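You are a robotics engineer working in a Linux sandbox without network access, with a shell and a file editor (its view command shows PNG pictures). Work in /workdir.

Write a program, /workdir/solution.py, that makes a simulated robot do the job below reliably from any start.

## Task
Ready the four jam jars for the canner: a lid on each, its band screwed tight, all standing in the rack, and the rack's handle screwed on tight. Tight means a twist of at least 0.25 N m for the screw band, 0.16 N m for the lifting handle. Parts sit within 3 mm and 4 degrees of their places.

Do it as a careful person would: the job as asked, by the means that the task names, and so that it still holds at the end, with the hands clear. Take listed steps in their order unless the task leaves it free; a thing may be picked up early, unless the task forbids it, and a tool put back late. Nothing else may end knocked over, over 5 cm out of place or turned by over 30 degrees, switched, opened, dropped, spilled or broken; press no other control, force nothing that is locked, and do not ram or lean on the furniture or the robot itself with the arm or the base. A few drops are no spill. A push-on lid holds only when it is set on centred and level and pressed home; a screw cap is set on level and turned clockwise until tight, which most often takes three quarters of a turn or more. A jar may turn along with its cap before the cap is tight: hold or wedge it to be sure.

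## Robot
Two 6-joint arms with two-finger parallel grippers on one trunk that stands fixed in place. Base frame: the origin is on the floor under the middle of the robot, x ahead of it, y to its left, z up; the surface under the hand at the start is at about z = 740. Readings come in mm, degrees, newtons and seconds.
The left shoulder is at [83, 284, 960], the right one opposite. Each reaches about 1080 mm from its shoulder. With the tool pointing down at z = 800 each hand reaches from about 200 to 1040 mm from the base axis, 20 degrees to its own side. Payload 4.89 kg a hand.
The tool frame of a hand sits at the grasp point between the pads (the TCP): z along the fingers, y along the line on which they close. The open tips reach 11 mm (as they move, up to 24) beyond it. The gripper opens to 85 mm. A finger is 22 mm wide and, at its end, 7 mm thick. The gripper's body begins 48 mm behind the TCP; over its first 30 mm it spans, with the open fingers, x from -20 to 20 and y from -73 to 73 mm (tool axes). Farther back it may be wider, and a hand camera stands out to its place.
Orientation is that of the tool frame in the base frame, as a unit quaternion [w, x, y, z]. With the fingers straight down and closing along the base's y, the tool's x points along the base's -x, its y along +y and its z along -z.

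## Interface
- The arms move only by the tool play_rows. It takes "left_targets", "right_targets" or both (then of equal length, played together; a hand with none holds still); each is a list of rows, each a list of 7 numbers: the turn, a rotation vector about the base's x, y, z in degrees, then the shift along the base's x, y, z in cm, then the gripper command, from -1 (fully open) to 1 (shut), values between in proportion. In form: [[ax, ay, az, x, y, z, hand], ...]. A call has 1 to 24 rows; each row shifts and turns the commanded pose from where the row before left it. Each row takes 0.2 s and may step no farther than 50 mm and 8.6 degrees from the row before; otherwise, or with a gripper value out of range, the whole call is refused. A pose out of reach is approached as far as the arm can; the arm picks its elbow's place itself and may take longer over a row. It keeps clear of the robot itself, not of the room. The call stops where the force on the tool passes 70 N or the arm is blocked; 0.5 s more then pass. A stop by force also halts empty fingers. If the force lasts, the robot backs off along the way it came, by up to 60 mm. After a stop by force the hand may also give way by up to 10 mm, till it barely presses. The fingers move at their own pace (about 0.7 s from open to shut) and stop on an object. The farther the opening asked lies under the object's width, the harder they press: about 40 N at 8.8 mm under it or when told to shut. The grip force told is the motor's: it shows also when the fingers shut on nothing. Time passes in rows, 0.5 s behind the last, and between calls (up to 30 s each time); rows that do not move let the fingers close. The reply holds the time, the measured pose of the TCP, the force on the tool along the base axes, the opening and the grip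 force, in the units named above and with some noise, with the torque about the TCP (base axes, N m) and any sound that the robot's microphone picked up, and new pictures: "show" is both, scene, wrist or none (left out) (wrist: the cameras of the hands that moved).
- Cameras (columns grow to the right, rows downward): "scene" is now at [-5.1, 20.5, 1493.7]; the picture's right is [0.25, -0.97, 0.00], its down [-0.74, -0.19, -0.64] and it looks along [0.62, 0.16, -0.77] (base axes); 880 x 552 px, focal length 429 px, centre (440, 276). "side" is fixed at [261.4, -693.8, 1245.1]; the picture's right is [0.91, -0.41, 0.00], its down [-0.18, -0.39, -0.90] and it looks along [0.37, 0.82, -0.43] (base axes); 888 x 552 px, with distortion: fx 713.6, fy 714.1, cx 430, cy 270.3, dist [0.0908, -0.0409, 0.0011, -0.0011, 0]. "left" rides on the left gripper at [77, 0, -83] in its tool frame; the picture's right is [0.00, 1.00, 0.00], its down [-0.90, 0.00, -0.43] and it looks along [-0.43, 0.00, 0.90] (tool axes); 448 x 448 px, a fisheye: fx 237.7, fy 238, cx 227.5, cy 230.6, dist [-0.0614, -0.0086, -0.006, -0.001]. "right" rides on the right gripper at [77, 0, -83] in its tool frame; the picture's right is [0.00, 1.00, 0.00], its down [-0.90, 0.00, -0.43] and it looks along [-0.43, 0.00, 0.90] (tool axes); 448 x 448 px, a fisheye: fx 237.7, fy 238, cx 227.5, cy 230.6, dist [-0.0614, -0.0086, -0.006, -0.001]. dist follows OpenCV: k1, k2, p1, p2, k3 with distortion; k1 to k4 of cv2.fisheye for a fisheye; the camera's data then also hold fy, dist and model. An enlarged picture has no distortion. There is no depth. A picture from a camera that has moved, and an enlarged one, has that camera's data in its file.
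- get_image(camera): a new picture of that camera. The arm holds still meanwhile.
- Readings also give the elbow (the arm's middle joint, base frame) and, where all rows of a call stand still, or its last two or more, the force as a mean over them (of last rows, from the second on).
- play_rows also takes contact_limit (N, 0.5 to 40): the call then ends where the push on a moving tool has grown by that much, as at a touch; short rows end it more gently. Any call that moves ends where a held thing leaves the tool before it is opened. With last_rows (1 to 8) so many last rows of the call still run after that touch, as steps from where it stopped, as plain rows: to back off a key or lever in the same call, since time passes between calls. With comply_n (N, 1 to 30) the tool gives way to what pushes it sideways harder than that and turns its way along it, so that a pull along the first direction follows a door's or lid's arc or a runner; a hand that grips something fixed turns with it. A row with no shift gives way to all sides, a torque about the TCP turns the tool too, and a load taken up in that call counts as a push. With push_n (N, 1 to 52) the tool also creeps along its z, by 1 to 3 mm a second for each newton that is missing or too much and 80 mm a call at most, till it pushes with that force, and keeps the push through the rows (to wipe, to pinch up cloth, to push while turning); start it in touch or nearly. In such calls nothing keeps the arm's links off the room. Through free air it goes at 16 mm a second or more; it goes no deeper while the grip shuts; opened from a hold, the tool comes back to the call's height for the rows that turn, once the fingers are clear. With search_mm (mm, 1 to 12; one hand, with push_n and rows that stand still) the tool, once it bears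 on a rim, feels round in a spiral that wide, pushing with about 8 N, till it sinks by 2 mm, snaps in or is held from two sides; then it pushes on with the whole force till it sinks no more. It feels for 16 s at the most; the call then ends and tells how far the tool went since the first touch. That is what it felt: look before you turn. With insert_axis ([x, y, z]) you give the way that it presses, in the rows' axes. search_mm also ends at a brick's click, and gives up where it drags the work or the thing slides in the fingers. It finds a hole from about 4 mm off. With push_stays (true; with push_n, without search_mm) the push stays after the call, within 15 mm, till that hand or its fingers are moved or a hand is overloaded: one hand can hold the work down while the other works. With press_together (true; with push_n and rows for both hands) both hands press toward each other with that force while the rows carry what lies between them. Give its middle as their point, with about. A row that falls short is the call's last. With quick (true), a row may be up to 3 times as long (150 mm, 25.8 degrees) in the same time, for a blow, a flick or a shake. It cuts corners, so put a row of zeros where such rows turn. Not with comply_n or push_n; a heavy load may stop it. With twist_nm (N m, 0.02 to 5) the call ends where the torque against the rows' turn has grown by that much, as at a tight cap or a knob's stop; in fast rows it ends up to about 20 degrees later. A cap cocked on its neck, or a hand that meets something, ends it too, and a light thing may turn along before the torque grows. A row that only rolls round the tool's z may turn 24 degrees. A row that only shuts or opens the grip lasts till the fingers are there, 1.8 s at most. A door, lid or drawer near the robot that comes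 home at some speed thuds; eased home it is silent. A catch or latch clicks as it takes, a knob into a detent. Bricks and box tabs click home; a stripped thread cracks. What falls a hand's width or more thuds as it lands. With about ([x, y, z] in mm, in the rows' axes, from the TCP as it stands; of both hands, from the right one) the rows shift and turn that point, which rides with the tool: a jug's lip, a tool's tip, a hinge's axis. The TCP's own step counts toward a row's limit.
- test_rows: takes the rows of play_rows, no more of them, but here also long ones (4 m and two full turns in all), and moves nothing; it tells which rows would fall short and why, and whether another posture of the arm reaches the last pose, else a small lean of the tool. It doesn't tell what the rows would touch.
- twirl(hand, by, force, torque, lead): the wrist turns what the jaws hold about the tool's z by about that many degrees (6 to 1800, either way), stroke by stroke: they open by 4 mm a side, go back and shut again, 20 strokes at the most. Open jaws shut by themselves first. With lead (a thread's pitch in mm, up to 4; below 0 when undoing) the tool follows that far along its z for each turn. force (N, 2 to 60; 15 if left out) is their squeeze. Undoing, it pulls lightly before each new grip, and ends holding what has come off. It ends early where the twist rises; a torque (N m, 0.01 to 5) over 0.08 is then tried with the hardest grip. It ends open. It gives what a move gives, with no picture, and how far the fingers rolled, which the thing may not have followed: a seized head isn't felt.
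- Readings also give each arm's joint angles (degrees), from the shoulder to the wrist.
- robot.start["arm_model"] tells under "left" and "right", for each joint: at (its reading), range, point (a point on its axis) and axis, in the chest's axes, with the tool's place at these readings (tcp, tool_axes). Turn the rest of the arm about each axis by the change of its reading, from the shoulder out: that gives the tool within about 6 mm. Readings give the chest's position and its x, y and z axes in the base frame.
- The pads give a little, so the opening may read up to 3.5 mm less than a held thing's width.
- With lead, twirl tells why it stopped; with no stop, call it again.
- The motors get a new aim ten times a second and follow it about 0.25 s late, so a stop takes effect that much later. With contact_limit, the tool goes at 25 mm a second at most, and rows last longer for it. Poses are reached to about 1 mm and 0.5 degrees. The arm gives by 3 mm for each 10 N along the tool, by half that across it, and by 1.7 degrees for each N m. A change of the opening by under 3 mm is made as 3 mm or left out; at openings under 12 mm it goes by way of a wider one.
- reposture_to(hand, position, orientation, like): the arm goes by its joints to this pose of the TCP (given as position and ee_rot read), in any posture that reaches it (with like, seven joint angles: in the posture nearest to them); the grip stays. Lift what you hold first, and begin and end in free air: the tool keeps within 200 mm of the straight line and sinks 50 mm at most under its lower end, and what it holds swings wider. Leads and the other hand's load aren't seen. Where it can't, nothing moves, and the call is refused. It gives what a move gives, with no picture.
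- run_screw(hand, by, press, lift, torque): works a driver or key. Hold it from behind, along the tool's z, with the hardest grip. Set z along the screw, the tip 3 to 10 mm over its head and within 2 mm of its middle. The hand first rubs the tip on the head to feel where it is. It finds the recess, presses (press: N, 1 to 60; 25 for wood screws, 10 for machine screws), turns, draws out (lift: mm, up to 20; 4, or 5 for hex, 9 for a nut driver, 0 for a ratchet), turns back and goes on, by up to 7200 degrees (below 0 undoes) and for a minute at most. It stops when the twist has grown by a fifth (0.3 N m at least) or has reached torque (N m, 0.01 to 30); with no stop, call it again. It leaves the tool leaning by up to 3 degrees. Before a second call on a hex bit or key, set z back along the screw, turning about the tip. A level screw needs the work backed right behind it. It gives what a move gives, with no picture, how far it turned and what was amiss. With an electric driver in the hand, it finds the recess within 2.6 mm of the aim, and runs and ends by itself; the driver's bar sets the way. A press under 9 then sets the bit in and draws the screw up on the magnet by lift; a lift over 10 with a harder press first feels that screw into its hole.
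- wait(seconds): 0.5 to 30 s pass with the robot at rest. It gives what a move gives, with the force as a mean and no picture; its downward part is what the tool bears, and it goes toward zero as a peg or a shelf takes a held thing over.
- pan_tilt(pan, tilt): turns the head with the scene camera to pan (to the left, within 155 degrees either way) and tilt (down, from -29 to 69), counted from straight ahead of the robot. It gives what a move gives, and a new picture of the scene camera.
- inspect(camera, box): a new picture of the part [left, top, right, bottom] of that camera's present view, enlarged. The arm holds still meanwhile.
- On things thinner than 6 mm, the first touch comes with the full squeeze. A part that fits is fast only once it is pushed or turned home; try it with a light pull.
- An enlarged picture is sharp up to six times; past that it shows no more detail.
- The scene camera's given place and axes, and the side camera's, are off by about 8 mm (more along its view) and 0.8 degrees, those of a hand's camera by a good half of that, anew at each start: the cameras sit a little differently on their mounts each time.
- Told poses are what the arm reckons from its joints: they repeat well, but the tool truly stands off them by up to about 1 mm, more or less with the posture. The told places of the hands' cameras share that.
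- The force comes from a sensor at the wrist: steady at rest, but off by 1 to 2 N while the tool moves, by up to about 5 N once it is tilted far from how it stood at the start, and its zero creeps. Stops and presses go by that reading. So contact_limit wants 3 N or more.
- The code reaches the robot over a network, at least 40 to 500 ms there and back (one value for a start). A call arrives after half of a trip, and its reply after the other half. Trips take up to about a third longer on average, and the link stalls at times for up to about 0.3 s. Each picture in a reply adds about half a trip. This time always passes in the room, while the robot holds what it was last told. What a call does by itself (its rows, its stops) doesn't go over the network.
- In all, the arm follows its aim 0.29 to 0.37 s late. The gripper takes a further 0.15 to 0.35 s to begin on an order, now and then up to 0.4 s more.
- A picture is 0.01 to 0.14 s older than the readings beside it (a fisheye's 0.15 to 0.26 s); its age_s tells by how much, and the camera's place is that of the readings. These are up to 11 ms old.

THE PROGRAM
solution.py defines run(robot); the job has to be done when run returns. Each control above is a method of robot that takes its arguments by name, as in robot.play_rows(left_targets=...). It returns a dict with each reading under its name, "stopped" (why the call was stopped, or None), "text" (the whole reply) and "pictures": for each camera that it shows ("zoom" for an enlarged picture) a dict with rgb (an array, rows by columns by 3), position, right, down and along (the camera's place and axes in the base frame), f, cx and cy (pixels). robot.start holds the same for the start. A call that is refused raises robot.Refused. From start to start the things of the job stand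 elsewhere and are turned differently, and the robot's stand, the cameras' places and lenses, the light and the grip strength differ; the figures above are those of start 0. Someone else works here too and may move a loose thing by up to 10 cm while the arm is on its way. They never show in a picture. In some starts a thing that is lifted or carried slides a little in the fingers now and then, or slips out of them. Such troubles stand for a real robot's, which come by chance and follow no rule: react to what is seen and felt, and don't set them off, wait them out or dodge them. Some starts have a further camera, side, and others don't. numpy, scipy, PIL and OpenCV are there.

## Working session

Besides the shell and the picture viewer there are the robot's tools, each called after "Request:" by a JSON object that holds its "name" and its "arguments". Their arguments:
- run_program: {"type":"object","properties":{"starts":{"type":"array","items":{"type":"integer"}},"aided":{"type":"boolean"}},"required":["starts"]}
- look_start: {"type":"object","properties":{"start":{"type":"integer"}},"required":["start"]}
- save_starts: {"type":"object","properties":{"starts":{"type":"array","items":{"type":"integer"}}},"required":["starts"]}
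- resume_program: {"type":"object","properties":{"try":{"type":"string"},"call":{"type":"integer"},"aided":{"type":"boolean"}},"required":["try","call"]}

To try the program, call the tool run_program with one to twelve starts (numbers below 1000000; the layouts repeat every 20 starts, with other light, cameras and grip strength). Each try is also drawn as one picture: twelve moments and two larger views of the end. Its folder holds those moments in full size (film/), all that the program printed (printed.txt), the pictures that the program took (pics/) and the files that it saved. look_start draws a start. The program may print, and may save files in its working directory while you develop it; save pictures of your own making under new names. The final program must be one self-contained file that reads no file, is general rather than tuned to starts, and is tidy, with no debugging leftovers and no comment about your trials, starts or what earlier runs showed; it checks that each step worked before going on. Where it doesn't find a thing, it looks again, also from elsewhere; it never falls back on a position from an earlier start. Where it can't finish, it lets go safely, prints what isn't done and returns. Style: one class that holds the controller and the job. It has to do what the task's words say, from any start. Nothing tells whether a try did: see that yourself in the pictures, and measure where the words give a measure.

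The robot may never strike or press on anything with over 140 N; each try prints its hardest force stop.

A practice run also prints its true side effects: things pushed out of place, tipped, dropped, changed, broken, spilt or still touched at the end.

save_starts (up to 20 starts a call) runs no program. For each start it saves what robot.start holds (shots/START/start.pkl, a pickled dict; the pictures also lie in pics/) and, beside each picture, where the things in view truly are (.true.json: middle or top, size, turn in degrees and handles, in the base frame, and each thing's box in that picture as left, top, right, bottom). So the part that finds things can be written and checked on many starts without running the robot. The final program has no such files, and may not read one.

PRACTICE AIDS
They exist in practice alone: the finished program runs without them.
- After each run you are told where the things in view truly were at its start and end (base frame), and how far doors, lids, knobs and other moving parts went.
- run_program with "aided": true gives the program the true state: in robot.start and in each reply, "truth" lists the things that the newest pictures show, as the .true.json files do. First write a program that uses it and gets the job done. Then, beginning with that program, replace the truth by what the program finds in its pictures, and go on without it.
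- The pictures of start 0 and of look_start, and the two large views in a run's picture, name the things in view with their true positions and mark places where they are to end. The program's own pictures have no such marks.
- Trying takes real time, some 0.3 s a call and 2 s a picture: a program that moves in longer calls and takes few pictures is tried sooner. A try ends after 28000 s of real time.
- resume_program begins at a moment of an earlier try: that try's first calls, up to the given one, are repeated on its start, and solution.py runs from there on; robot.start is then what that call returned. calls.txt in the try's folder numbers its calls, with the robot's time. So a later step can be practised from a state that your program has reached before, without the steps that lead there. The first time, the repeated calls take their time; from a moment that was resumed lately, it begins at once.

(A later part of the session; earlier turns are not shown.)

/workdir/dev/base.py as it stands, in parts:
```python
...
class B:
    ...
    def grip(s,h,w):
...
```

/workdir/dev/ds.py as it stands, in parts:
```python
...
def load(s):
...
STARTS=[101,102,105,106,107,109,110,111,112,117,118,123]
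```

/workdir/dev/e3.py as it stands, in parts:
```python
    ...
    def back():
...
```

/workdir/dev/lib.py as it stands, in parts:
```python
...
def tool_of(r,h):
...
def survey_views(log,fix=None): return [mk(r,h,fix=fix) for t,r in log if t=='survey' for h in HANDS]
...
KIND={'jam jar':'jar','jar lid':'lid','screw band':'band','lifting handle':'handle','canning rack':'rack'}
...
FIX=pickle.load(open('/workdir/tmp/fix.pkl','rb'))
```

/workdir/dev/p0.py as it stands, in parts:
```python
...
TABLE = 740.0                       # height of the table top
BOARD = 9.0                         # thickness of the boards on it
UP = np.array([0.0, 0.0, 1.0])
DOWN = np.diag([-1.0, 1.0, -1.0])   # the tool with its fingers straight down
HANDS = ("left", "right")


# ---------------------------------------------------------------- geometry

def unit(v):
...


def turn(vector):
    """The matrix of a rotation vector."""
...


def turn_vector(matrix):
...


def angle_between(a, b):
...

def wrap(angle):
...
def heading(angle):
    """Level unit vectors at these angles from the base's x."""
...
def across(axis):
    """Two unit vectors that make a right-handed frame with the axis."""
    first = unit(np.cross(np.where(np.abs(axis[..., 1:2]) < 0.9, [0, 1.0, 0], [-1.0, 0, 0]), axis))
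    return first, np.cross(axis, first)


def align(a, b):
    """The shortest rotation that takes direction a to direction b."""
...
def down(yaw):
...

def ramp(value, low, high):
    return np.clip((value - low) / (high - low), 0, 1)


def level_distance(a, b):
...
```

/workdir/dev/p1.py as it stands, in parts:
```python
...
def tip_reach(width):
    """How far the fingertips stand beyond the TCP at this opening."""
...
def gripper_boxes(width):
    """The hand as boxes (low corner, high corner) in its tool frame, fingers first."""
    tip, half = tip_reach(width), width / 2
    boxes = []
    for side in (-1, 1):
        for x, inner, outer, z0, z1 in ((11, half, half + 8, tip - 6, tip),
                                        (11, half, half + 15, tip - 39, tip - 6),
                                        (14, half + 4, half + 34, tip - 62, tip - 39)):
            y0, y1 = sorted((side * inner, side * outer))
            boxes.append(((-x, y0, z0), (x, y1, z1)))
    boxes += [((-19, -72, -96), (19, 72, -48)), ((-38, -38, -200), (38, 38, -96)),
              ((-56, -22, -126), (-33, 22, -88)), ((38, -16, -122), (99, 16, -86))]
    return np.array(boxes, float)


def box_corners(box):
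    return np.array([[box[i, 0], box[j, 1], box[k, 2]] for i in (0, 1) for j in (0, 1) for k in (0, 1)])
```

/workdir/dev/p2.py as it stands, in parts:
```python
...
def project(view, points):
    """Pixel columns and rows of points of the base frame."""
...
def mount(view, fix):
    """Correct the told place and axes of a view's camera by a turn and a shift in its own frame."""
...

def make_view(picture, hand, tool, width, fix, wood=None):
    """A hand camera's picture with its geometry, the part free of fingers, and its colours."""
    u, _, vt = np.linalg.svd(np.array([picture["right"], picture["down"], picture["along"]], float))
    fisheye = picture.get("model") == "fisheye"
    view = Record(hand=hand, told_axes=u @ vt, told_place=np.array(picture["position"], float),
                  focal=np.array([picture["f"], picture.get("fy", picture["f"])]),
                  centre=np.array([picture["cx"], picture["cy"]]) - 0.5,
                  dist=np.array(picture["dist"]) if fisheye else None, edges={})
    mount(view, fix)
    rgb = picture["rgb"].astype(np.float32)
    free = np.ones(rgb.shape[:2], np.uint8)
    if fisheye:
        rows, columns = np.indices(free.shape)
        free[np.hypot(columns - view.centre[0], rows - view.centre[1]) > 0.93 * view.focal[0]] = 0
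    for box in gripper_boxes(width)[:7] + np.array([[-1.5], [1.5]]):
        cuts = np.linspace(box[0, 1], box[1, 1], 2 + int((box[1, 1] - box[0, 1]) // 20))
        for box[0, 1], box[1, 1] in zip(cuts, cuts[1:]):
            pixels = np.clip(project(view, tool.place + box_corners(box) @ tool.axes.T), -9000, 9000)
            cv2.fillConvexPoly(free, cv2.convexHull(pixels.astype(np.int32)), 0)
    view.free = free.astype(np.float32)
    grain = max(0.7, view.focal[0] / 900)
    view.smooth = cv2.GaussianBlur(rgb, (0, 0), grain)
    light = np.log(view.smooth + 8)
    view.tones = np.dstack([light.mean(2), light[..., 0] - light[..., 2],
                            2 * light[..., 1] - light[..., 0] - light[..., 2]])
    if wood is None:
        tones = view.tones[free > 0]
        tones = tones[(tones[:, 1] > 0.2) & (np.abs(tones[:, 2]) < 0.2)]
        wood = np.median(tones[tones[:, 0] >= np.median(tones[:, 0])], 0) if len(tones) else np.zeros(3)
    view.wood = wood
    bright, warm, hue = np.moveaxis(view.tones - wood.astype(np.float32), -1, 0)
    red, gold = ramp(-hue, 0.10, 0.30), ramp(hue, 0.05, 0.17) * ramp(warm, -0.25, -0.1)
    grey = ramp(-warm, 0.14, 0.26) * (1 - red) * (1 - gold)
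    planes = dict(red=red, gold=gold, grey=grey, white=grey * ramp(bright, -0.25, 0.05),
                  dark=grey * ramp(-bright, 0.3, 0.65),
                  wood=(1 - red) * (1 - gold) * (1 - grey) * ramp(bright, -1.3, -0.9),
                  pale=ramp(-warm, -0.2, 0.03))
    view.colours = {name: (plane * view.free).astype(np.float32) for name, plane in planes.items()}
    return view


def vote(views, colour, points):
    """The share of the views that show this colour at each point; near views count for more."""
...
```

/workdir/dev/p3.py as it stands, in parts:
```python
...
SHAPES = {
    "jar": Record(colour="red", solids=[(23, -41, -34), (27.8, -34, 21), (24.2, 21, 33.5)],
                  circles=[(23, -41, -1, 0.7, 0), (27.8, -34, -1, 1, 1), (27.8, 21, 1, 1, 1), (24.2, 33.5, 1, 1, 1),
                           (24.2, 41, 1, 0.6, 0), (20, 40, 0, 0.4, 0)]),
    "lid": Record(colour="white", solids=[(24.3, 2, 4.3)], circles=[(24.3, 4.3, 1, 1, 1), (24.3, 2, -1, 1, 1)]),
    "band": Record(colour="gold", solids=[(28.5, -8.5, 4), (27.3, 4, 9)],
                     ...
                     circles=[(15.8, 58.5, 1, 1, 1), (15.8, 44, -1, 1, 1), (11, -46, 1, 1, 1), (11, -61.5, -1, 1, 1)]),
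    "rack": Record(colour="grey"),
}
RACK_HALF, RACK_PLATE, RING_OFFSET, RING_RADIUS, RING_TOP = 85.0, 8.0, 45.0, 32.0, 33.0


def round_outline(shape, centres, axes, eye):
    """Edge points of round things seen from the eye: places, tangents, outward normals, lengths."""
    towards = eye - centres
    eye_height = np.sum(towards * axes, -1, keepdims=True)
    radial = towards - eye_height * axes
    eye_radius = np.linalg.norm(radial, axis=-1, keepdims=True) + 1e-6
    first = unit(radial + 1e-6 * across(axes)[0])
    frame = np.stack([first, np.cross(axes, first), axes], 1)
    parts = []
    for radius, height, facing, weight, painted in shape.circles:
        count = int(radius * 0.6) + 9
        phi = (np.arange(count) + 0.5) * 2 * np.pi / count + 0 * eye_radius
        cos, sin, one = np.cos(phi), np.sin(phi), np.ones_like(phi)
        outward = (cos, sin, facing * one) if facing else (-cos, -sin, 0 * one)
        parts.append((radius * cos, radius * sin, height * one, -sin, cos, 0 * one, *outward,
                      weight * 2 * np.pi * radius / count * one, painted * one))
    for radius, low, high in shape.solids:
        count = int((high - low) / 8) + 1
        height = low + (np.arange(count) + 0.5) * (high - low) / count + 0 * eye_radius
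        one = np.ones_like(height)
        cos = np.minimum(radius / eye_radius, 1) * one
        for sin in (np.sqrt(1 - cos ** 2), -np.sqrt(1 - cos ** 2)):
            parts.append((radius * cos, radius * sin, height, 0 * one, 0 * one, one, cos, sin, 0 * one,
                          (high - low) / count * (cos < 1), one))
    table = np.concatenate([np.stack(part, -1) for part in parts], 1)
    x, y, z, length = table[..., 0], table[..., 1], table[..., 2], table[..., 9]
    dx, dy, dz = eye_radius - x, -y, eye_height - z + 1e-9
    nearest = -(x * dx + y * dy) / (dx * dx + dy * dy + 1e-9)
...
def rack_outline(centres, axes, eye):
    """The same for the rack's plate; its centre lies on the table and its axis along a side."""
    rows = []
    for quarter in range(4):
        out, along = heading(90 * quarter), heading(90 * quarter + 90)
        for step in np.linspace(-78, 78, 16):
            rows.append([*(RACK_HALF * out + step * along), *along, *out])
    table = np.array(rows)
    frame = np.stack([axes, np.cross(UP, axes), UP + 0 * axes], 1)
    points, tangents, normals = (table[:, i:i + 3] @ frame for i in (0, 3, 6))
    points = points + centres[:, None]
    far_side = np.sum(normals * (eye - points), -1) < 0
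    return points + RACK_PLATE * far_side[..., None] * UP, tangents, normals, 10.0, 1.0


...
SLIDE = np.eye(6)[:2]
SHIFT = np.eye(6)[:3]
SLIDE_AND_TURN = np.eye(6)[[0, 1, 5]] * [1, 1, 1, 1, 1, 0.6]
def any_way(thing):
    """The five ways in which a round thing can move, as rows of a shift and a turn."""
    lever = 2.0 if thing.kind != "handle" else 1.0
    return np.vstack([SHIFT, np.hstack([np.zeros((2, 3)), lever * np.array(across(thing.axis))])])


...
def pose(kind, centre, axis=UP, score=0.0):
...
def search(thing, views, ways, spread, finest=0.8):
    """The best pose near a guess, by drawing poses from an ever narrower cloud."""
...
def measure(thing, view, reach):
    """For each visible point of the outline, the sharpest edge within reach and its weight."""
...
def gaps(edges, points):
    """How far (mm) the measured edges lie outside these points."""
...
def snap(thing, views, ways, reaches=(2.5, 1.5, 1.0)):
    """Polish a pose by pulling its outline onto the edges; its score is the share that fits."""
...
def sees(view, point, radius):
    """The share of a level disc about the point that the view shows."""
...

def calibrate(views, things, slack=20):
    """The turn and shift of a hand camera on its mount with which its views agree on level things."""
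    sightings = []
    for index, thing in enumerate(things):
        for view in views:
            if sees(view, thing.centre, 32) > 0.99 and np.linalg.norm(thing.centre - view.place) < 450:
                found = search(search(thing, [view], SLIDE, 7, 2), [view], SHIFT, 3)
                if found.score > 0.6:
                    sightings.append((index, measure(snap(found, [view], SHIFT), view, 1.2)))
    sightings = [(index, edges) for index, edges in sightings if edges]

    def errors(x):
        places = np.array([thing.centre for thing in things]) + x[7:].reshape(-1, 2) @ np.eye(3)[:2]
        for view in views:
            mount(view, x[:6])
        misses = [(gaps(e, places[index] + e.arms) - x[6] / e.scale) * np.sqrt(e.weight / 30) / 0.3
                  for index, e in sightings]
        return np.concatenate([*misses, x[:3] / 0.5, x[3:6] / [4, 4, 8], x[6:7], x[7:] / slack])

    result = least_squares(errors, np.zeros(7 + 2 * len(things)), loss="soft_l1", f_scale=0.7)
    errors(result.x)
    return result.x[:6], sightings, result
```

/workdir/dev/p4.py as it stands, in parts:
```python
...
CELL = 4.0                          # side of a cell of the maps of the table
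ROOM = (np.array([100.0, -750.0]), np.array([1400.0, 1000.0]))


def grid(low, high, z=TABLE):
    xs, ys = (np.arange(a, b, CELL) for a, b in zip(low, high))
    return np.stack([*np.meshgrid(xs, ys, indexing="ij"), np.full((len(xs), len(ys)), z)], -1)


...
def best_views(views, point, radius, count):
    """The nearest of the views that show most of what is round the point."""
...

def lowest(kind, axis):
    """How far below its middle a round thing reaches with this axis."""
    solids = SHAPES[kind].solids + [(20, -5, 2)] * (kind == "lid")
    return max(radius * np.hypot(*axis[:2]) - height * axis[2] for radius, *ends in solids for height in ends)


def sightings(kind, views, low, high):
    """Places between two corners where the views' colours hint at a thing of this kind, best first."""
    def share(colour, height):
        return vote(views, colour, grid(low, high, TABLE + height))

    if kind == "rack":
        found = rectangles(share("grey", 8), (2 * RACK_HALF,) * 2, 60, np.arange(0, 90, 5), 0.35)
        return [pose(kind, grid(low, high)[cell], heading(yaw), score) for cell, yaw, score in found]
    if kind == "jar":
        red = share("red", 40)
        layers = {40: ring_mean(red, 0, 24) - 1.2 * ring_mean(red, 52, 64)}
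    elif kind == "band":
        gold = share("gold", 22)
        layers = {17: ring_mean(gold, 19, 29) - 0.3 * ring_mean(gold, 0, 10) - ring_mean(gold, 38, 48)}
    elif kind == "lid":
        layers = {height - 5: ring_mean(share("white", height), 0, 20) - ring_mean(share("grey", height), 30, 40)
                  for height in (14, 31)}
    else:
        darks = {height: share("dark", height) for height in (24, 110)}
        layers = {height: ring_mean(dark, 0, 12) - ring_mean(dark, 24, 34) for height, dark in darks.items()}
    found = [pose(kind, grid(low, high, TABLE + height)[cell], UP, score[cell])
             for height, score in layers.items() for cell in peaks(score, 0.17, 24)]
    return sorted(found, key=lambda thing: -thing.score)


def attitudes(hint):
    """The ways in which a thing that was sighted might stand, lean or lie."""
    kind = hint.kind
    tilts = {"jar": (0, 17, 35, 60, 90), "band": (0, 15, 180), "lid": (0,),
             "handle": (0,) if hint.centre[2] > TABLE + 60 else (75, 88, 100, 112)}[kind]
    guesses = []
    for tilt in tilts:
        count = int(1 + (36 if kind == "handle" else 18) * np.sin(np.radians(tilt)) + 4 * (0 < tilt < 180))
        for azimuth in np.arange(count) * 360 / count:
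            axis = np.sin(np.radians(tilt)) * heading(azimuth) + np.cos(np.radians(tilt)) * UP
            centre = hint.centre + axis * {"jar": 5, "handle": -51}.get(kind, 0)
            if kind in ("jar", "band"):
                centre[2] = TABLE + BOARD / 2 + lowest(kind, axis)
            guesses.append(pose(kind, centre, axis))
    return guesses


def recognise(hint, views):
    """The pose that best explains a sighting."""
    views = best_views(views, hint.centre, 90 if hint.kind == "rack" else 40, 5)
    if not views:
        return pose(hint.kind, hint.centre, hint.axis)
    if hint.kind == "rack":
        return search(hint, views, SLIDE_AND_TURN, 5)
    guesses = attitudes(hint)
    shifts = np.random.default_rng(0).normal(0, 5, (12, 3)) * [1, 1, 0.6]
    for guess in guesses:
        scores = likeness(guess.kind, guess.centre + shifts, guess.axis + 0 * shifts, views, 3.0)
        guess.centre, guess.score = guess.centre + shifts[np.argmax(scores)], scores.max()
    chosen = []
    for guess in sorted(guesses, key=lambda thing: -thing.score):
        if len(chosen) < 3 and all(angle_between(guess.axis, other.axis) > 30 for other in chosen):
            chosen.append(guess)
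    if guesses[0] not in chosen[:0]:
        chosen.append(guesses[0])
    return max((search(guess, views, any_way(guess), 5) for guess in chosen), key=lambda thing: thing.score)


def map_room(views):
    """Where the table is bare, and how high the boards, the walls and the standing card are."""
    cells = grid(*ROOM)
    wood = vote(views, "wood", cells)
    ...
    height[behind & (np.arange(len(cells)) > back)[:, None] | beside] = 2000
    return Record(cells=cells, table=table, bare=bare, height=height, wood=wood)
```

```bash
cd /workdir; cp -r dev tmp/dev_bak1; python3 - <<'E'
import re
def sub(f,a,b):
    s=open(f).read(); assert s.count(a)==1,(f,a,s.count(a)); open(f,'w').write(s.replace(a,b))
sub('dev/p0.py','''DOWN = np.diag([-1.0, 1.0, -1.0])   # the tool with its fingers straight down
HANDS = ("left", "right")
''','''DOWN = np.diag([-1.0, 1.0, -1.0])   # the tool with its fingers straight down
HANDS = ("left", "right")
OTHER = {"left": "right", "right": "left"}
SIDE = {"left": 1, "right": -1}
''')
sub('dev/p0.py','''    """Two unit vectors that make a right-handed frame with the axis."""
    first = unit(np.cross(np.where(np.abs(axis[..., 1:2]) < 0.9, [0, 1.0, 0], [-1.0, 0, 0]), axis))
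''','''    """Two unit vectors that make a right-handed frame with the axis; the first is level."""
    first = unit(np.cross(UP, axis) + [1e-6, 0, 0])
''')
sub('dev/p0.py','''def ramp(value''','''def frame(place, axes):
    """One or many poses of a tool."""
    place = np.array(place, float)
    return Record(place=place, axes=np.broadcast_to(axes, place.shape + (3,)))


def shifted(tool, step):
    return frame(tool.place + step, tool.axes)


def dot(a, b):
    return np.sum(a * b, -1)


def ramp(value''')
sub('dev/p1.py','''              ((-56, -22, -126), (-33, 22, -88)), ((38, -16, -122), (99, 16, -86))]''',
'''              ((-56, -16, -126), (-33, 16, -88)), ((38, -7, -133), (70, 7, -108)), ((64, -16, -122), (101, 16, -87))]''')
sub('dev/p2.py','''def make_view(picture, hand, tool, width, fix, wood=None):
    """A hand camera's picture with its geometry, the part free of fingers, and its colours."""''','''def make_view(picture, hand, tool, width, fix, wood=None, covers=()):
    """A hand camera's picture with its geometry, the part not covered by anything, and its colours."""''')
sub('dev/p2.py','''    for box in gripper_boxes(width)[:7] + np.array([[-1.5], [1.5]]):
        cuts = np.linspace(box[0, 1], box[1, 1], 2 + int((box[1, 1] - box[0, 1]) // 20))
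        for box[0, 1], box[1, 1] in zip(cuts, cuts[1:]):
            pixels = np.clip(project(view, tool.place + box_corners(box) @ tool.axes.T), -9000, 9000)
            cv2.fillConvexPoly(free, cv2.convexHull(pixels.astype(np.int32)), 0)
''','''    covers = list(covers)
    for box in gripper_boxes(width)[:7] + np.array([[-1.5], [1.5]]):
        cuts = np.linspace(box[0, 1], box[1, 1], 2 + int((box[1, 1] - box[0, 1]) // 20))
        for box[0, 1], box[1, 1] in zip(cuts, cuts[1:]):
            covers.append(tool.place + box_points(box, 1000) @ tool.axes.T)
    for points in covers:
        pixels = np.clip(project(view, points), -9000, 9000)
        cv2.fillConvexPoly(free, cv2.convexHull(pixels.astype(np.int32)), 0)
''')
sub('dev/p2.py','''    planes = dict(red=red, gold=gold, grey=grey, white=grey * ramp(bright, -0.25, 0.05),
                  dark=grey * ramp(-bright, 0.3, 0.65),
''','''    white = grey * ramp(bright, -0.25, 0.05)
    planes = dict(red=red, gold=gold, grey=grey, white=white, dark=grey * ramp(-bright, 0.3, 0.65),
                  red_or_white=np.maximum(red, white), red_or_gold=np.maximum(red, gold),
''')
sub('dev/p1.py','''def box_corners(box):
    return np.array([[box[i, 0], box[j, 1], box[k, 2]] for i in (0, 1) for j in (0, 1) for k in (0, 1)])
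''','''def box_points(box, spacing):
    """Points on the faces of a box, its corners among them."""
    lines = [np.linspace(low, high, 2 + int((high - low) / spacing)) for low, high in box.T]
    points = np.stack(np.meshgrid(*lines), -1).reshape(-1, 3)
    return points[((points == box[0]) | (points == box[1])).any(1)]
''')
sub('dev/p3.py','''    "rack": Record(colour="grey"),
}
RACK_HALF, RACK_PLATE, RING_OFFSET, RING_RADIUS, RING_TOP = 85.0, 8.0, 45.0, 32.0, 33.0
''','''    "rack": Record(colour="grey"),
    "post": Record(solids=[(13, -18, -5)]),
}
LID_SEAT, BAND_REST, BAND_SEAT = 41.0, 45.0, 39.0       # heights of their middles over the jar's
RACK_HALF, RACK_PLATE, RING_OFFSET, RING_TOP = 85.0, 8.0, 45.0, 33.0
HANDLE_REST, HANDLE_SEAT = 85.0, 82.0                   # heights of its middle over the rack's foot


def topped(part, height, colour):
    """The shape of a jar with a lid or a band on top."""
    jar, top = SHAPES["jar"], SHAPES[part]
    return Record(colour=colour, solids=jar.solids + [(r, low + height, high + height) for r, low, high in top.solids],
                  circles=jar.circles[:3] + [(r, z + height, *rest) for r, z, *rest in top.circles[:3]])


SHAPES.update(lidded=topped("lid", LID_SEAT, "red_or_white"), banded=topped("band", BAND_REST, "red_or_gold"),
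              closed=topped("band", BAND_SEAT, "red_or_gold"))
JARS = ("jar", "lidded", "banded", "closed")


def ring_places(rack):
    """The middles of the four jars when they stand in the rack."""
    sides = np.array([rack.axis, np.cross(UP, rack.axis)])
    return rack.centre + RING_OFFSET * np.array([[1, 1], [1, -1], [-1, -1], [-1, 1]]) @ sides + (RACK_PLATE + 41) * UP


def rims(thing, grow=0.0):
    """For each solid of a round thing, points round its two ends."""
    circle = heading(np.arange(0, 360, 22.5))[:, :2] @ np.array(across(thing.axis))
    return [np.vstack([thing.centre + (radius + grow) * circle + z * thing.axis for z in (low - grow, high + grow)])
            for radius, low, high in SHAPES[thing.kind].solids]
''')
sub('dev/p3.py','''    """The same for the rack's plate; its centre lies on the table and its axis along a side."""
    rows = []
    for quarter in range(4):
        out, along = heading(90 * quarter), heading(90 * quarter + 90)
        for step in np.linspace(-78, 78, 16):
            rows.append([*(RACK_HALF * out + step * along), *along, *out])
    table = np.array(rows)
''','''    """The same for the rack's plate, rings and stud; its centre lies on the table and its axis along a side."""
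    rows = []
    for quarter in range(4):
        out, along = heading(90 * quarter), heading(90 * quarter + 90)
        rows += [[*(RACK_HALF * out + step * along), *along, *out, 10, 1] for step in np.linspace(-78, 78, 16)]
        for middle, radius, height, count in ((RING_OFFSET * (out + along), 30, RING_TOP, 12),
                                              (RING_OFFSET * (out + along), 32.7, RING_TOP, 12), (0, 12, 20, 3)):
            for angle in 90 * quarter + np.arange(count) * (360 if np.any(middle) else 90) / count:
                rows.append([*(middle + radius * heading(angle) + height * UP), *heading(angle + 90), *heading(angle), 6, 0])
    table = np.array(rows)
''')
sub('dev/p3.py','''    far_side = np.sum(normals * (eye - points), -1) < 0
    return points + RACK_PLATE * far_side[..., None] * UP, tangents, normals, 10.0, 1.0
''','''    far_side = (dot(normals, eye - points) < 0) * table[:, 10]
    return points + RACK_PLATE * far_side[..., None] * UP, tangents, normals, table[:, 9], table[:, 10]
''')
sub('dev/p3.py','''    lever = 2.0 if thing.kind != "handle" else 1.0
    return np.vstack([SHIFT, np.hstack([np.zeros((2, 3)), lever * np.array(across(thing.axis))])])
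''','''    turns = np.array(across(thing.axis)) * (1.0 if thing.kind == "handle" else 2.0)
    pivot = thing.axis * (22 if thing.kind in JARS else 0)
    return np.vstack([SHIFT, np.hstack([np.cross(pivot, np.radians(turns)), turns])])
''')
s=open('dev/p3.py').read()
s=s[:s.index('def calibrate(')]+'''def lid_edges(lid, views):
    """The edges of a level lid in each of the views that show it whole."""
    found = [(search(search(lid, [view], SLIDE, 7, 2), [view], SHIFT, 3), view) for view in views
             if sees(view, lid.centre, 30) > 0.99 and np.linalg.norm(lid.centre - view.place) < 450]
    edges = [measure(snap(fit, [view], SHIFT), view, 1.2) for fit, view in found if fit.score > 0.6]
    return Record(centre=lid.centre, edges=[e for e in edges if e])


def calibrate(lids):
    """The turn and shift of a hand camera on its mount with which its views agree on the lids."""
    def errors(x):
        misses = [x[:3] / 0.5, x[3:6] / [4, 4, 8], x[6:7], x[7:] / 20]
        for lid, slide in zip(lids, x[7:].reshape(-1, 2) @ np.eye(3)[:2]):
            for e in lid.edges:
                mount(e.view, x[:6])
                misses.append((gaps(e, lid.centre + slide + e.arms) - x[6] / e.scale) * np.sqrt(e.weight / 30) / 0.3)
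        return np.concatenate(misses)

    return least_squares(errors, np.zeros(7 + 2 * len(lids)), loss="soft_l1", f_scale=0.7).x[:6]


def locate(thing, views):
    """A thing's exact pose from near views; its score tells how well it matches them."""
    if thing.kind == "rack":
        best, ways = search(thing, views, SLIDE_AND_TURN, 4, 0.6), SLIDE_AND_TURN
    else:
        best = search(thing, views, any_way(thing), 4, 0.5)
        ways = any_way(best)
        if angle_between(best.axis, UP) < 25:
            level = search(pose(thing.kind, thing.centre), views, SHIFT, 4, 0.5)
            if level.score > best.score - 0.1:
                best, ways = snap(level, views, SHIFT, (1.5, 1.0)), SHIFT
                best.score = level.score
                rest = rest_height(best)
                if abs(rest - best.centre[2]) < 4:
                    sight = best.centre - views[0].place
                    best.centre, ways = best.centre + sight * (rest - best.centre[2]) / sight[2], SLIDE
    fit = snap(best, views, ways, (1.5, 1.0, 0.7))
    return pose(thing.kind, fit.centre, fit.axis, best.score)


def lowest(kind, axis):
    """How far below its middle a round thing reaches with this axis."""
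    solids = SHAPES[kind].solids + [(20, -5, 2)] * (kind == "lid")
    return max(radius * np.hypot(*axis[:2]) - height * axis[2] for radius, *ends in solids for height in ends)


def rest_height(thing):
    """The nearest height at which a level thing can rest: on the table, a board, a post or the rack."""
    supports = {"lid": (0, BOARD, 21), "closed": (0, RACK_PLATE)}.get(thing.kind, (0, BOARD))
    heights = TABLE + lowest(thing.kind, UP) + np.array(supports)
    return heights[np.argmin(np.abs(heights - thing.centre[2]))]
'''
open('dev/p3.py','w').write(s)
s=open('dev/p4.py').read()
s=s[:s.index('def lowest(')]+s[s.index('def sightings('):]
open('dev/p4.py','w').write(s)
sub('dev/p4.py','''def sightings(kind, views, low, high):
    """Places between two corners where the views' colours hint at a thing of this kind, best first."""
    def share(colour, height):
        return vote(views, colour, grid(low, high, TABLE + height))
''','''def sightings(kind, views):
    """Places where the views' colours hint at a thing of this kind, best first."""
    def share(colour, height):
        return vote(views, colour, grid(TABLE + height))
''')
sub('dev/p4.py','''def grid(low, high, z=TABLE):
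    xs, ys = (np.arange(a, b, CELL) for a, b in zip(low, high))
    return np.stack([*np.meshgrid(xs, ys, indexing="ij"), np.full((len(xs), len(ys)), z)], -1)
''','''def grid(z=TABLE):
    xs, ys = (np.arange(low, high, CELL) for low, high in zip(*ROOM))
    return np.stack([*np.meshgrid(xs, ys, indexing="ij"), np.full((len(xs), len(ys)), z)], -1)


def look_up(plane, points):
    """A map's values under these points."""
    cells = np.clip(np.round((points[..., :2] - ROOM[0]) / CELL).astype(int), 0, np.array(plane.shape) - 1)
    return plane[cells[..., 0], cells[..., 1]]
''')
sub('dev/p4.py','grid(low, high)[cell]','grid()[cell]')
sub('dev/p4.py','grid(low, high, TABLE + height)[cell]','grid(TABLE + height)[cell]')
sub('dev/p4.py','''    if kind == "jar":
        red = share("red", 40)
''','''    if kind in JARS:
        red = share("red", 40) if kind == "jar" else np.maximum(share("red", 28), share("white", 86))
''')
sub('dev/p4.py','''    tilts = {"jar": (0, 17, 35, 60, 90), "band": (0, 15, 180), "lid": (0,),
             "handle": (0,) if hint.centre[2] > TABLE + 60 else (75, 88, 100, 112)}[kind]
''','''    tilts = {"jar": (0, 17, 35, 60, 90), "closed": (0, 17, 35, 60, 90), "band": (0, 15, 180),
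             "handle": (0,) if hint.centre[2] > TABLE + 60 else (75, 88, 100, 112)}.get(kind, (0,))
''')
sub('dev/p4.py','''            centre = hint.centre + axis * {"jar": 5, "handle": -51}.get(kind, 0)
            if kind in ("jar", "band"):
''','''            centre = hint.centre + axis * {"lid": 0, "band": 0, "handle": -51}.get(kind, 5)
            if kind not in ("lid", "handle"):
''')
sub('dev/p4.py','''def recognise(hint, views):
    """The pose that best explains a sighting."""
    views = best_views(views, hint.centre, 90 if hint.kind == "rack" else 40, 5)
    if not views:
        return pose(hint.kind, hint.centre, hint.axis)
    if hint.kind == "rack":
        return search(hint, views, SLIDE_AND_TURN, 5)
    guesses = attitudes(hint)
''','''def recognise(hint, views, as_it_is=False):
    """The pose that best explains a sighting."""
    views = best_views(views, hint.centre, 90 if hint.kind == "rack" else 40, 5)
    if not views:
        return pose(hint.kind, hint.centre, hint.axis)
    if hint.kind == "rack":
        return search(hint, views, SLIDE_AND_TURN, 5)
    if as_it_is:
        return search(hint, views, any_way(hint), 3)
    guesses = attitudes(hint)
''')
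sub('dev/p4.py','''    if guesses[0] not in chosen[:0]:
        chosen.append(guesses[0])
''','''    if not any(guess is guesses[0] for guess in chosen):
        chosen.append(guesses[0])
''')
sub('dev/p4.py','cells = grid(*ROOM)','cells = grid()')
sub('dev/p4.py','''def map_room(views):''','''def identify(views, room, wanted, known):
    """The wanted numbers of things of each kind, from the views and from where they were last seen."""
    found = []

    def taken(thing, others):
        return any(distance_to(other, thing.centre) < 4 for other in others
                   if other.kind == thing.kind or other.kind in JARS and thing.kind != "rack")

    for kind, count in wanted.items():
        options = [recognise(thing, views, as_it_is=True) for thing in known if thing.kind == kind]
        for option in options:
            option.score += 0.1
        hints = [hint for hint in sightings(kind, views) if look_up(room.table, hint.centre)] if count else []
        tries = count + (5 if kind == "handle" else 2)
        for hint in hints:
            if tries and not taken(hint, found + [option for option in options if option.score > 1.1]):
                options.append(recognise(hint, views))
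                tries -= 1
        for option in sorted(options, key=lambda thing: -thing.score):
            if count and option.score > LEAST_SCORE[kind] and not taken(option, found):
                found.append(option)
                count -= 1
    return found


def map_room(views):''')
sub('dev/p4.py','''    return Record(cells=cells, table=table, bare=bare, height=height, wood=wood)
''','''    coarse = ndimage.maximum_filter(height, 3)[::3, ::3]
    levels = TABLE + 3 * CELL * np.arange(70)
    space = ndimage.distance_transform_edt((coarse[..., None] < levels) | (coarse[..., None] <= TABLE + BOARD))
    return Record(table=table, bare=bare, floor=ndimage.maximum_filter(np.clip(height, TABLE, TABLE + BOARD), 3),
                  space=((space - 0.5) * 3 * CELL).astype(np.float32))
''')
sub('dev/p4.py','''ROOM = (np.array([100.0, -750.0]), np.array([1400.0, 1000.0]))
''','''ROOM = (np.array([100.0, -750.0]), np.array([1400.0, 1000.0]))
LEAST_SCORE = dict(rack=0.7, closed=0.7, banded=0.7, lidded=0.8, jar=0.75, lid=0.9, band=0.65, handle=0.55)
''')
E
cat > dev/p5.py <<'E'

# ---------------------------------------------------------------- the arms and the space round them

LINK = 56.0                         # radius of the balls that cover an arm


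def shoulder(hand):
    return np.array([60.0, 420.0 * SIDE[hand], 960.0])


def posture(hand, tool):
    """For poses of the tool: the wrist's roll, the least angle to a joint's limit, and points along the arm."""
    side, base, x, z = SIDE[hand], shoulder(hand), tool.axes[..., 0], tool.axes[..., 2]
    wrist = tool.place - 242 * z
    swing = np.degrees(np.arctan2(wrist[..., 1] - base[1], wrist[..., 0] - base[0])
                       + side * np.arcsin(134 / np.maximum(level_distance(wrist, base), 135)))
    ahead, inward = heading(swing), heading(swing - 90 * side)
    link = side * unit(np.cross(inward, z))
    knuckle = wrist - 100 * link
    out, up = dot(knuckle - base, ahead), knuckle[..., 2] - base[2]
    fold = np.arccos(np.clip((out ** 2 + up ** 2 - 425 ** 2 - 392 ** 2) / (2 * 425 * 392), -1, 1))
    lift = np.arctan2(out, up) - np.arctan2(392 * np.sin(fold), 425 + 392 * np.cos(fold))
    elbow = base + 425 * (np.sin(lift)[..., None] * ahead + np.cos(lift)[..., None] * UP)
    fold, lift = np.degrees(fold), np.degrees(lift)
    pitch = (lift + fold + 166 - np.degrees(np.arctan2(dot(link, ahead), link[..., 2]))) % 360 - 76
    bend = angle_between(z, inward)
    roll = side * np.degrees(np.arctan2(dot(np.cross(link, x), z), -dot(link, x)))
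    margin = np.min([fold - 12, 150 - fold, lift + 85, 102 - lift, pitch + 56, 263 - pitch,
                     bend - 12, 168 - bend, 170 - np.abs(roll)], 0)
    end = knuckle - 127 * inward
    points = [elbow + share * (end - elbow) for share in np.linspace(1, 0, 8)]
    points += [elbow + 134 * inward, (end + knuckle) / 2, knuckle, (knuckle + wrist) / 2, wrist, wrist + 40 * z]
    return Record(roll=roll, margin=margin, points=np.stack(points, -2))


def hull(*widths):
    """Points that cover the hand at these openings, each with the room that it wants: rows of x, y, z, room."""
    boxes = gripper_boxes(max(widths))
    parts = [(box, 9, 0) for box in boxes[[0, 3]]] + [(box, 13, 0) for box in boxes[[1, 4]]]
    parts += [(box, 9, 0) for box in gripper_boxes(min(widths))[[0, 3]]]
    parts += [(box, 20, 4) for box in boxes[[2, 5, 6, 8, 9, 10]]]
    rows = [[*point, room] for box, spacing, room in parts for point in box_points(box, spacing)]
    return np.array(rows + [[0, 0, z, 43] for z in (-115, -140, -165)])


def beyond(*excess):
    """The distance to a box from how far a point lies beyond its faces; below zero inside."""
    return np.linalg.norm(np.maximum(excess, 0), axis=0) + np.minimum(np.max(excess, 0), 0)


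def distance_to(thing, points):
    offset = points - thing.centre
    if thing.kind == "rack":
        x, y, z = np.moveaxis(np.abs(offset @ np.array([thing.axis, np.cross(UP, thing.axis), UP]).T), -1, 0)
        return np.min([beyond(x - RACK_HALF, y - RACK_HALF, z - RACK_PLATE), beyond(np.hypot(x, y) - 12, z - 21),
                       beyond(np.abs(np.hypot(x - RING_OFFSET, y - RING_OFFSET) - 31.5) - 2, z - RING_TOP),
                       beyond(np.hypot(x, y) - 4, z - RING_TOP)], 0)
    height = offset @ thing.axis
    radial = np.linalg.norm(offset - height[..., None] * thing.axis, axis=-1)
    solids = SHAPES[thing.kind].solids + [(24.5, 33, 41)] * (thing.kind == "jar")
    return np.min([beyond(radial - radius, low - height, height - high) for radius, low, high in solids], 0)


def clearance(hand, tools, points, room, things, other):
    """For a row of tool poses, how far the hull's points and the arm keep from everything (-50 out of reach)."""
    arm = posture(hand, tools)
    result, reached = np.full(len(tools.place), -50.0), arm.margin > 0
    if not reached.any():
        return result
    links = arm.points[reached]
    wants = np.concatenate([points[:, 3], np.full(links.shape[1], LINK)])
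    body = tools.place[reached, None] + points[:, :3] @ tools.axes[reached].transpose(0, 2, 1)
    body = np.concatenate([body, links], 1)
    cells = (body - [*ROOM[0], TABLE]) / (3 * CELL)
    gap = ndimage.map_coordinates(room.space, np.moveaxis(cells, -1, 0), order=1, mode="nearest").astype(float)
    for thing in things:
        near = level_distance(body, thing.centre) < (220 if thing.kind == "rack" else 160)
        near &= body[..., 2] < thing.centre[2] + 170
        gap[near] = np.minimum(gap[near], distance_to(thing, body[near]))
    # The other hand and its arm, and the hand's own forearm.
    near = np.linalg.norm(body - other.place, axis=-1) < 330
    local = (body[near] - other.place) @ other.axes
    for low, high in gripper_boxes(72):
        gap[near] = np.minimum(gap[near], beyond(*np.maximum(low - local, local - high).T))
    for ball in posture(OTHER[hand], other).points:
        gap = np.minimum(gap, np.linalg.norm(body - ball, axis=-1) - LINK)
    for ball in np.moveaxis(links[:, :5], 1, 0):
        own = np.linalg.norm(body[:, :len(points) - 3] - ball[:, None], axis=-1) - 44
        gap[:, :len(points) - 3] = np.minimum(gap[:, :len(points) - 3], own)
    # The table's height is known well, so that a little room over it counts for more.
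    over = body[..., 2] - look_up(room.floor, body)
    result[reached] = np.minimum(gap - wants, 3 * (over - wants)).min(1)
    return result


def blend(start, goal, step, long_way=False):
    """The poses from one to another, a row apart; what is upright in the hand at both ends stays so."""
    change = goal.axes @ start.axes.T
    yaw = wrap(2 * np.degrees(np.arctan2(*Rotation.from_matrix(change).as_quat()[2:])))
    tilt = turn_vector(turn(-yaw * UP) @ change)
    yaw -= 360 * np.sign(yaw) * long_way
    count = int(1 + max(np.linalg.norm(goal.place - start.place) / step, np.hypot(yaw, np.linalg.norm(tilt)) / 8.2))
    shares = np.arange(1, count + 1)[:, None] / count
    return frame(start.place + shares * (goal.place - start.place), turn(shares * yaw * UP) @ turn(shares * tilt) @ start.axes)


def joined(*paths):
    return frame(np.concatenate([path.place.reshape(-1, 3) for path in paths]),
                 np.concatenate([path.axes.reshape(-1, 3, 3) for path in paths]))


def one_of(tools, index):
    return frame(tools.place[index], tools.axes[index])


def routes(hand, start, goal):
    """Ways from one pose to another, the lowest and straightest first."""
    upright = [frame(end.place, align(end.axes[:, 2], -UP) @ end.axes) for end in (start, goal)]
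    for pull, straighten in ((0, False), (0, True), (70, False), (70, True)):
        for height in (0, 840, 870, 900, 940, 990, 1050):
            if 0 < height < min(start.place[2], goal.place[2]) + 10:
                continue
            ends = []
            for end in upright if straighten else (start, goal):
                inward = unit((shoulder(hand) + [400, 0, 0] - end.place) * [1, 1, 0])
                ends.append(shifted(end, max(height - end.place[2], 0) * UP + pull * inward))
            for long_way in (False, True):
                legs = [(start, ends[0], 25, False), (*ends, 40, long_way), (ends[1], goal, 14, False)]
                yield joined(start, *(blend(*leg) for leg in legs if np.abs(leg[0].place - leg[1].place).max() > 0.1
                                      or np.abs(leg[0].axes - leg[1].axes).max() > 0.002))


# ---------------------------------------------------------------- ways to take hold of things

# A grip closes on this width at a height on the thing's axis, with the fingertips that much deeper.
# The tool leans away from the axis by one of the leans, and comes in along its z from a way back.
def grip_kind(width, height, depth, back, leans, shut=0):
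    return Record(width=width, height=height, depth=depth, back=back, leans=np.array(leans, float), shut=shut)


HOLD = grip_kind(56, -5, 10, 65, (70, 62, 78))
GRIPS = {
    "jar": [grip_kind(56, 8, 12, 62, (0, 15, -15, 30, -30, 45, -45, 60, 70, -70, 90, -90, 110, -110, 125, -125))],
    "lidded": [grip_kind(56, 8, 12, 66, (0, 15, 30, 45, 60))],
    "banded": [HOLD],
    "closed": [grip_kind(57, 37, 6, 28, (0, 12, -12, 25, -25)), grip_kind(56, 0, 10, 62, (60, 70, 90, -90, 110, -110))],
    "lid": [grip_kind(48.6, 3, 4, 16, (0, 8, -8, 16, -16), shut=41)],
    "band": [grip_kind(57, 2, 7, 24, (0, 10, -10, 20, -20))],
    "handle": [grip_kind(32, 52, 10, 30, (0,))] + [grip_kind(10, height, 6, 34, (45, 55, 65, 90, -90))
                                                    for height in (10, -12, 24)],
}
ROLLS = np.arange(0, 360, 15)


def grasps(thing, grip, leans, rolls):
    """The poses of the tool in this grip, for each lean and each roll about the thing's axis."""
    lean, roll = (a.reshape(-1, 1) for a in np.meshgrid(np.radians(leans), np.radians(rolls), indexing="ij"))
    first, second = across(thing.axis)
    radial = np.cos(roll) * first + np.sin(roll) * second
    z = np.sin(lean) * radial - np.cos(lean) * thing.axis
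    x = np.cos(lean) * radial + np.sin(lean) * thing.axis
    place = thing.centre + grip.height * thing.axis + (grip.depth - tip_reach(grip.width)) * z
    return frame(place, np.stack([x, np.cross(z, x), z], -1))


def parking(hand):
    return frame([390, 400 * SIDE[hand], 1010], DOWN)


def rate(hand, thing, grip, room, things):
    """The grasps of a thing and their worth, by lean and roll; below zero they can't be made."""
    tools = grasps(thing, grip, grip.leans, ROLLS)
    z, points = tools.axes[..., 2], hull(grip.width, grip.width + 14)
    margin = np.min([posture(hand, shifted(tools, step)).margin for step in (0, -grip.back * z, 35 * UP)], 0)
    gap = np.where((margin > 0) & (z[:, 2] < -0.15), 15.0, -50.0)
    for share in (0, 0.5, 1):
        good = gap > 0
        gap[good] = np.minimum(gap[good], clearance(hand, one_of(shifted(tools, -share * grip.back * z), good), points,
                                                    room, things, parking(OTHER[hand])))
    eye = tools.place + tools.axes @ [77, 0, -190]
    sight = thing.centre + np.linspace(0.1, 0.5, 7)[:, None, None] * (eye - thing.centre)
    sight = np.min([distance_to(other, sight).min(0) for other in things if other.kind != "rack"] + [35 + 0 * gap], 0)
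    worth = (20 + gap + 0.2 * np.minimum(margin, 20) + 0.1 * sight + 6 * -z[:, 2]
             - 14 * np.abs(tools.axes[:, 2, 1]) - 0.03 * np.repeat(np.abs(grip.leans), len(ROLLS)))
    return tools, np.where(gap > 1.5, worth, -100).reshape(len(grip.leans), -1)


def widest_sweep(hand, thing, grip, room, things, other):
    """The pose from which the hand can turn a thing farthest clockwise, and how far."""
    tools = grasps(thing, grip, [0], np.arange(720, 0, -5))
    free = clearance(hand, one_of(tools, slice(72)), hull(grip.width, grip.width + 12), room, things, other) > 4
    runs, count = ndimage.label(np.tile(free, 2))
    if not count:
        return None, 0
    run = np.nonzero(runs == 1 + np.argmax(np.bincount(runs)[1:]))[0]
    return one_of(tools, run[0]), 5 * (min(len(run), 60) - 1)


def plan_hold(jar, room, things):
    """How one hand can hold a standing jar from the side while the other turns its band."""
    options = []
    for hand in HANDS:
        tools, worth = rate(hand, jar, HOLD, room, things)
        for index in np.argsort(-worth.ravel())[:4]:
            if worth.ravel()[index] > 0:
                tool = one_of(tools, index)
                _, sweep = widest_sweep(OTHER[hand], pose("band", jar.centre + BAND_REST * UP), GRIPS["band"][0],
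                                        room, things, tool)
                ease = min(posture(hand, shifted(tool, -110 * tool.axes[:, 2])).margin, 10)
                if sweep >= 70:
                    options.append(Record(hand=hand, tool=tool, lean=HOLD.leans[index // len(ROLLS)],
                                          roll=ROLLS[index % len(ROLLS)],
                                          worth=worth.ravel()[index] + 0.05 * min(sweep, 180) + 0.3 * ease))
    return max(options, key=lambda option: option.worth, default=None)


def free_spots(room, things):
    """Bare places on the table that both hands reach, the roomiest first and well apart."""
    cells = grid()
    space = np.minimum(ndimage.distance_transform_edt(room.table) * CELL + 40,
                       ndimage.distance_transform_edt(room.bare) * CELL + 70)
    for thing in things:
        space = np.minimum(space, level_distance(cells, thing.centre) - 80 * (thing.kind == "rack"))
    for hand in HANDS:
        space[posture(hand, frame(cells + 110 * UP, down(0))).margin < 8] = 0
    score = np.where(space > 105, np.minimum(space, 150) - 0.05 * np.abs(cells[..., 1]), 0)
    spots = []
    while score.max() > 0 and len(spots) < 12:
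        spots.append(cells[np.unravel_index(np.argmax(score), score.shape)])
        score[level_distance(cells, spots[-1]) < 45] = 0
    return spots
E
cat > dev/t1.py <<'E'
exec(open('/workdir/dev/lib.py').read())
# IK check
log,T=load(101); 
for t,r in log[:12]:
    for h in HANDS:
        a=posture(h,tool_of(r,h)); print(t,h,'roll %.1f/%.1f margin %.0f'%(a.roll,r[h+'_joint angles'][-1],a.margin),a.points[7]-r[h+'_elbow'])
print(len(hull(56,70)))
OUT={}
for s in STARTS:
    log,T=load(s); V=survey_views(log); t0=time.time(); room=map_room(V)
    lids=identify(V,room,{'lid':4},[]); fix={}
    for l in lids: l.centre[2]=766; l.axis=UP
    for h in HANDS:
        fix[h]=calibrate([lid_edges(l,[v for v in V if v.hand==h]) for l in lids])
    for v in V: mount(v,fix[v.hand])
    room=map_room(V); t1=time.time()
    things=identify(V,room,dict(rack=1,jar=4,lid=4,band=4,handle=1),[])
    o=[]
    for th in things:
        t=min((t for t in T if KIND.get(t['name'])==th.kind),key=lambda t:level_distance(th.centre,t['centre']))
        d=th.centre-t['centre']+16*UP*(th.kind=='rack'); o.append('%s %.2f:%.0f'%(th.kind[0],th.score,np.linalg.norm(d)))
    print(s,'%.0fs %.0fs'%(t1-t0,time.time()-t1),len(lids),fix['left']-FIX[s]['left'],fix['right']-FIX[s]['right'],len(things),*o)
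    OUT[s]=room,things
pickle.dump(OUT,open('/workdir/tmp/world.pkl','wb'))
E
python3 dev/t1.py
```

```text
survey left roll -18.1/-18.1 margin 39 [-2.26  6.78  0.37]
survey right roll 13.7/13.7 margin 48 [ 1.8  -6.81 -0.19]
survey left roll -128.3/-128.2 margin 39 [-2.45  7.17 -0.47]
survey right roll 123.7/123.7 margin 46 [ 2.11 -6.75 -0.21]
survey left roll -125.1/-125.1 margin 45 [-1.42  6.48 -0.02]
survey right roll 122.4/122.3 margin 38 [ 1.49 -6.54 -0.27]
survey left roll -15.3/-15.3 margin 53 [-2.22  6.53 -0.27]
survey right roll 12.3/12.3 margin 38 [ 1.49 -6.76 -0.58]
survey left roll 95.0/95.0 margin 52 [-1.36  6.31  0.5 ]
survey right roll -97.6/-97.7 margin 38 [ 0.98 -6.77  0.02]
survey left roll 105.4/105.4 margin 48 [-0.55  7.41  0.29]
survey right roll -107.2/-107.3 margin 51 [ 0.19 -7.25  0.52]
survey left roll 91.9/92.0 margin 39 [-2.39  6.58  0.25]
survey right roll -96.3/-96.4 margin 48 [ 1.52 -6.69 -0.2 ]
look left roll -3.4/-3.5 margin 46 [2.61 6.29 0.08]
look right roll -9.8/-9.7 margin 31 [-0.79 -6.69  0.55]
look left roll 26.8/26.8 margin 43 [-1.76  6.76 -0.04]
look right roll -9.8/-9.7 margin 31 [-0.81 -6.66  0.55]
look left roll -36.1/-36.1 margin 16 [-2.67  6.74 -0.37]
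look right roll -9.8/-9.7 margin 31 [-0.81 -6.66  0.55]
look left roll 26.9/26.9 margin 46 [-2.87  6.34 -0.38]
look right roll -9.8/-9.7 margin 31 [-0.78 -6.67  0.56]
look left roll -15.6/-15.5 margin 62 [-0.08  6.77  0.43]
look right roll -9.8/-9.7 margin 31 [-0.77 -6.7   0.56]
351
101 4s 17s 4 [ 0.    0.17 -0.2  -3.84  0.3  -0.14] [ 0.13 -0.25  0.    1.78  1.   -0.12] 14 r 1.39:1 j 1.34:2 j 1.30:4 j 1.26:4 j 1.23:4 l 1.48:2 l 1.47:2 l 1.47:1 l 1.45:1 b 1.60:1 b 1.59:2 b 1.48:4 b 1.43:3 h 0.93:1
102 3s 13s 0 [ 0.12 -0.13 -0.25 -2.28  3.89  4.19] [-0.23 -0.03 -0.18 -2.79  0.87  6.88] 10 r 1.33:7 j 1.12:5 j 1.09:3 j 1.03:5 j 0.90:10 b 1.35:5 b 1.29:5 b 1.13:2 b 1.01:4 h 0.55:2
105 4s 16s 4 [-0.08 -0.29  0.01  1.82 -0.23  5.78] [ 0.02 -0.17 -0.05  1.27  0.13 -0.04] 14 r 1.57:1 j 1.45:4 j 1.32:3 j 1.01:2 j 0.98:6 l 1.54:1 l 1.53:1 l 1.52:1 l 1.52:1 b 1.66:3 b 1.64:4 b 1.63:1 b 1.59:2 h 1.24:3
106 4s 13s 4 [-0.19 -0.4   0.39 -0.14  2.61 -4.17] [ 0.38 -0.48 -0.11  3.77  2.21  2.68] 14 r 1.41:1 j 1.45:5 j 1.35:6 j 1.32:6 j 1.29:5 l 1.51:1 l 1.50:1 l 1.45:1 l 1.43:5 b 1.68:2 b 1.47:10 b 1.29:5 b 1.00:4 h 1.02:5
107 4s 14s 2 [-0.09 -0.31 -0.13 -2.02 -4.08  4.06] [-0.1  -0.27 -0.04  1.95 -0.6  -0.62] 14 r 1.35:1 j 1.24:6 j 1.12:9 j 1.10:5 j 0.89:6 l 1.52:3 l 1.50:2 l 1.47:2 l 1.42:2 b 1.67:4 b 1.60:2 b 1.37:14 b 1.34:15 h 0.69:781
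109 3s 14s 2 [ 0.14 -0.29  0.02 -3.78 -2.86 -0.67] [ 0.02 -0.06 -0.06  0.64  0.3  -0.58] 14 r 1.20:5 j 1.08:15 j 1.06:9 j 0.99:11 j 0.87:8 l 1.55:2 l 1.54:2 l 1.53:2 l 1.52:2 b 1.80:3 b 1.60:2 b 1.24:8 b 0.85:12 h 1.04:3
110 4s 14s 0 [-0.07 -0.18 -0.23 -0.38 -3.6  -4.06] [ 0.17  0.11  0.28 -5.5  -0.73 -3.83] 9 r 1.18:4 j 1.18:9 j 1.17:13 j 1.15:7 j 0.88:4 b 1.31:5 b 1.31:8 b 1.28:13 b 1.20:4
111 3s 14s 4 [-0.42  0.22 -0.06 -4.18 -0.44  5.12] [ 0.15 -0.12 -0.06  1.01  1.15 -0.2 ] 14 r 1.50:2 j 1.15:3 j 1.13:3 j 1.13:4 j 0.97:11 l 1.56:2 l 1.55:2 l 1.50:2 l 1.48:3 b 1.63:1 b 1.45:2 b 1.30:6 b 1.14:10 h 1.01:2
112 3s 11s 4 [-0.02  0.22  0.04  1.39 -1.27  6.16] [ 0.17  0.08 -0.03 -0.5   1.13  0.12] 14 r 1.63:1 j 1.33:9 j 1.22:6 j 1.18:7 j 1.03:3 l 1.55:3 l 1.54:3 l 1.54:2 l 1.54:3 b 1.62:3 b 1.48:9 b 1.44:5 b 1.40:3 h 1.02:3
117 3s 11s 4 [ 0.11  0.1  -0.6  -3.15  0.72  8.77] [ 0.    0.05 -0.02 -0.24  0.11 -0.51] 14 r 1.46:1 j 1.23:3 j 1.18:5 j 1.09:8 j 0.89:6 l 1.56:2 l 1.55:1 l 1.55:2 l 1.54:2 b 1.61:2 b 1.52:1 b 1.31:5 b 1.27:7 h 0.95:3
118 5s 12s 4 [ 0.1   0.26  0.41 -2.92 -3.1   4.01] [ 0.2  -0.1  -0.03  0.74  1.38  0.26] 14 r 1.58:2 j 1.47:9 j 1.47:13 j 1.42:8 j 1.31:9 l 1.52:2 l 1.51:1 l 1.48:1 l 1.46:1 b 1.65:10 b 1.64:1 b 1.62:1 b 1.58:9 h 0.95:2
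123 4s 11s 4 [ 0.22 -0.35  0.36 -3.93 -1.29 -3.28] [-0.2   0.    0.04 -0.03 -1.34 -0.61] 14 r 0.97:4 j 1.08:10 j 1.07:9 j 1.01:8 j 0.92:8 l 1.51:2 l 1.49:1 l 1.47:2 l 1.46:2 b 1.63:2 b 1.59:2 b 1.03:7 b 0.87:9 h 1.02:3
```

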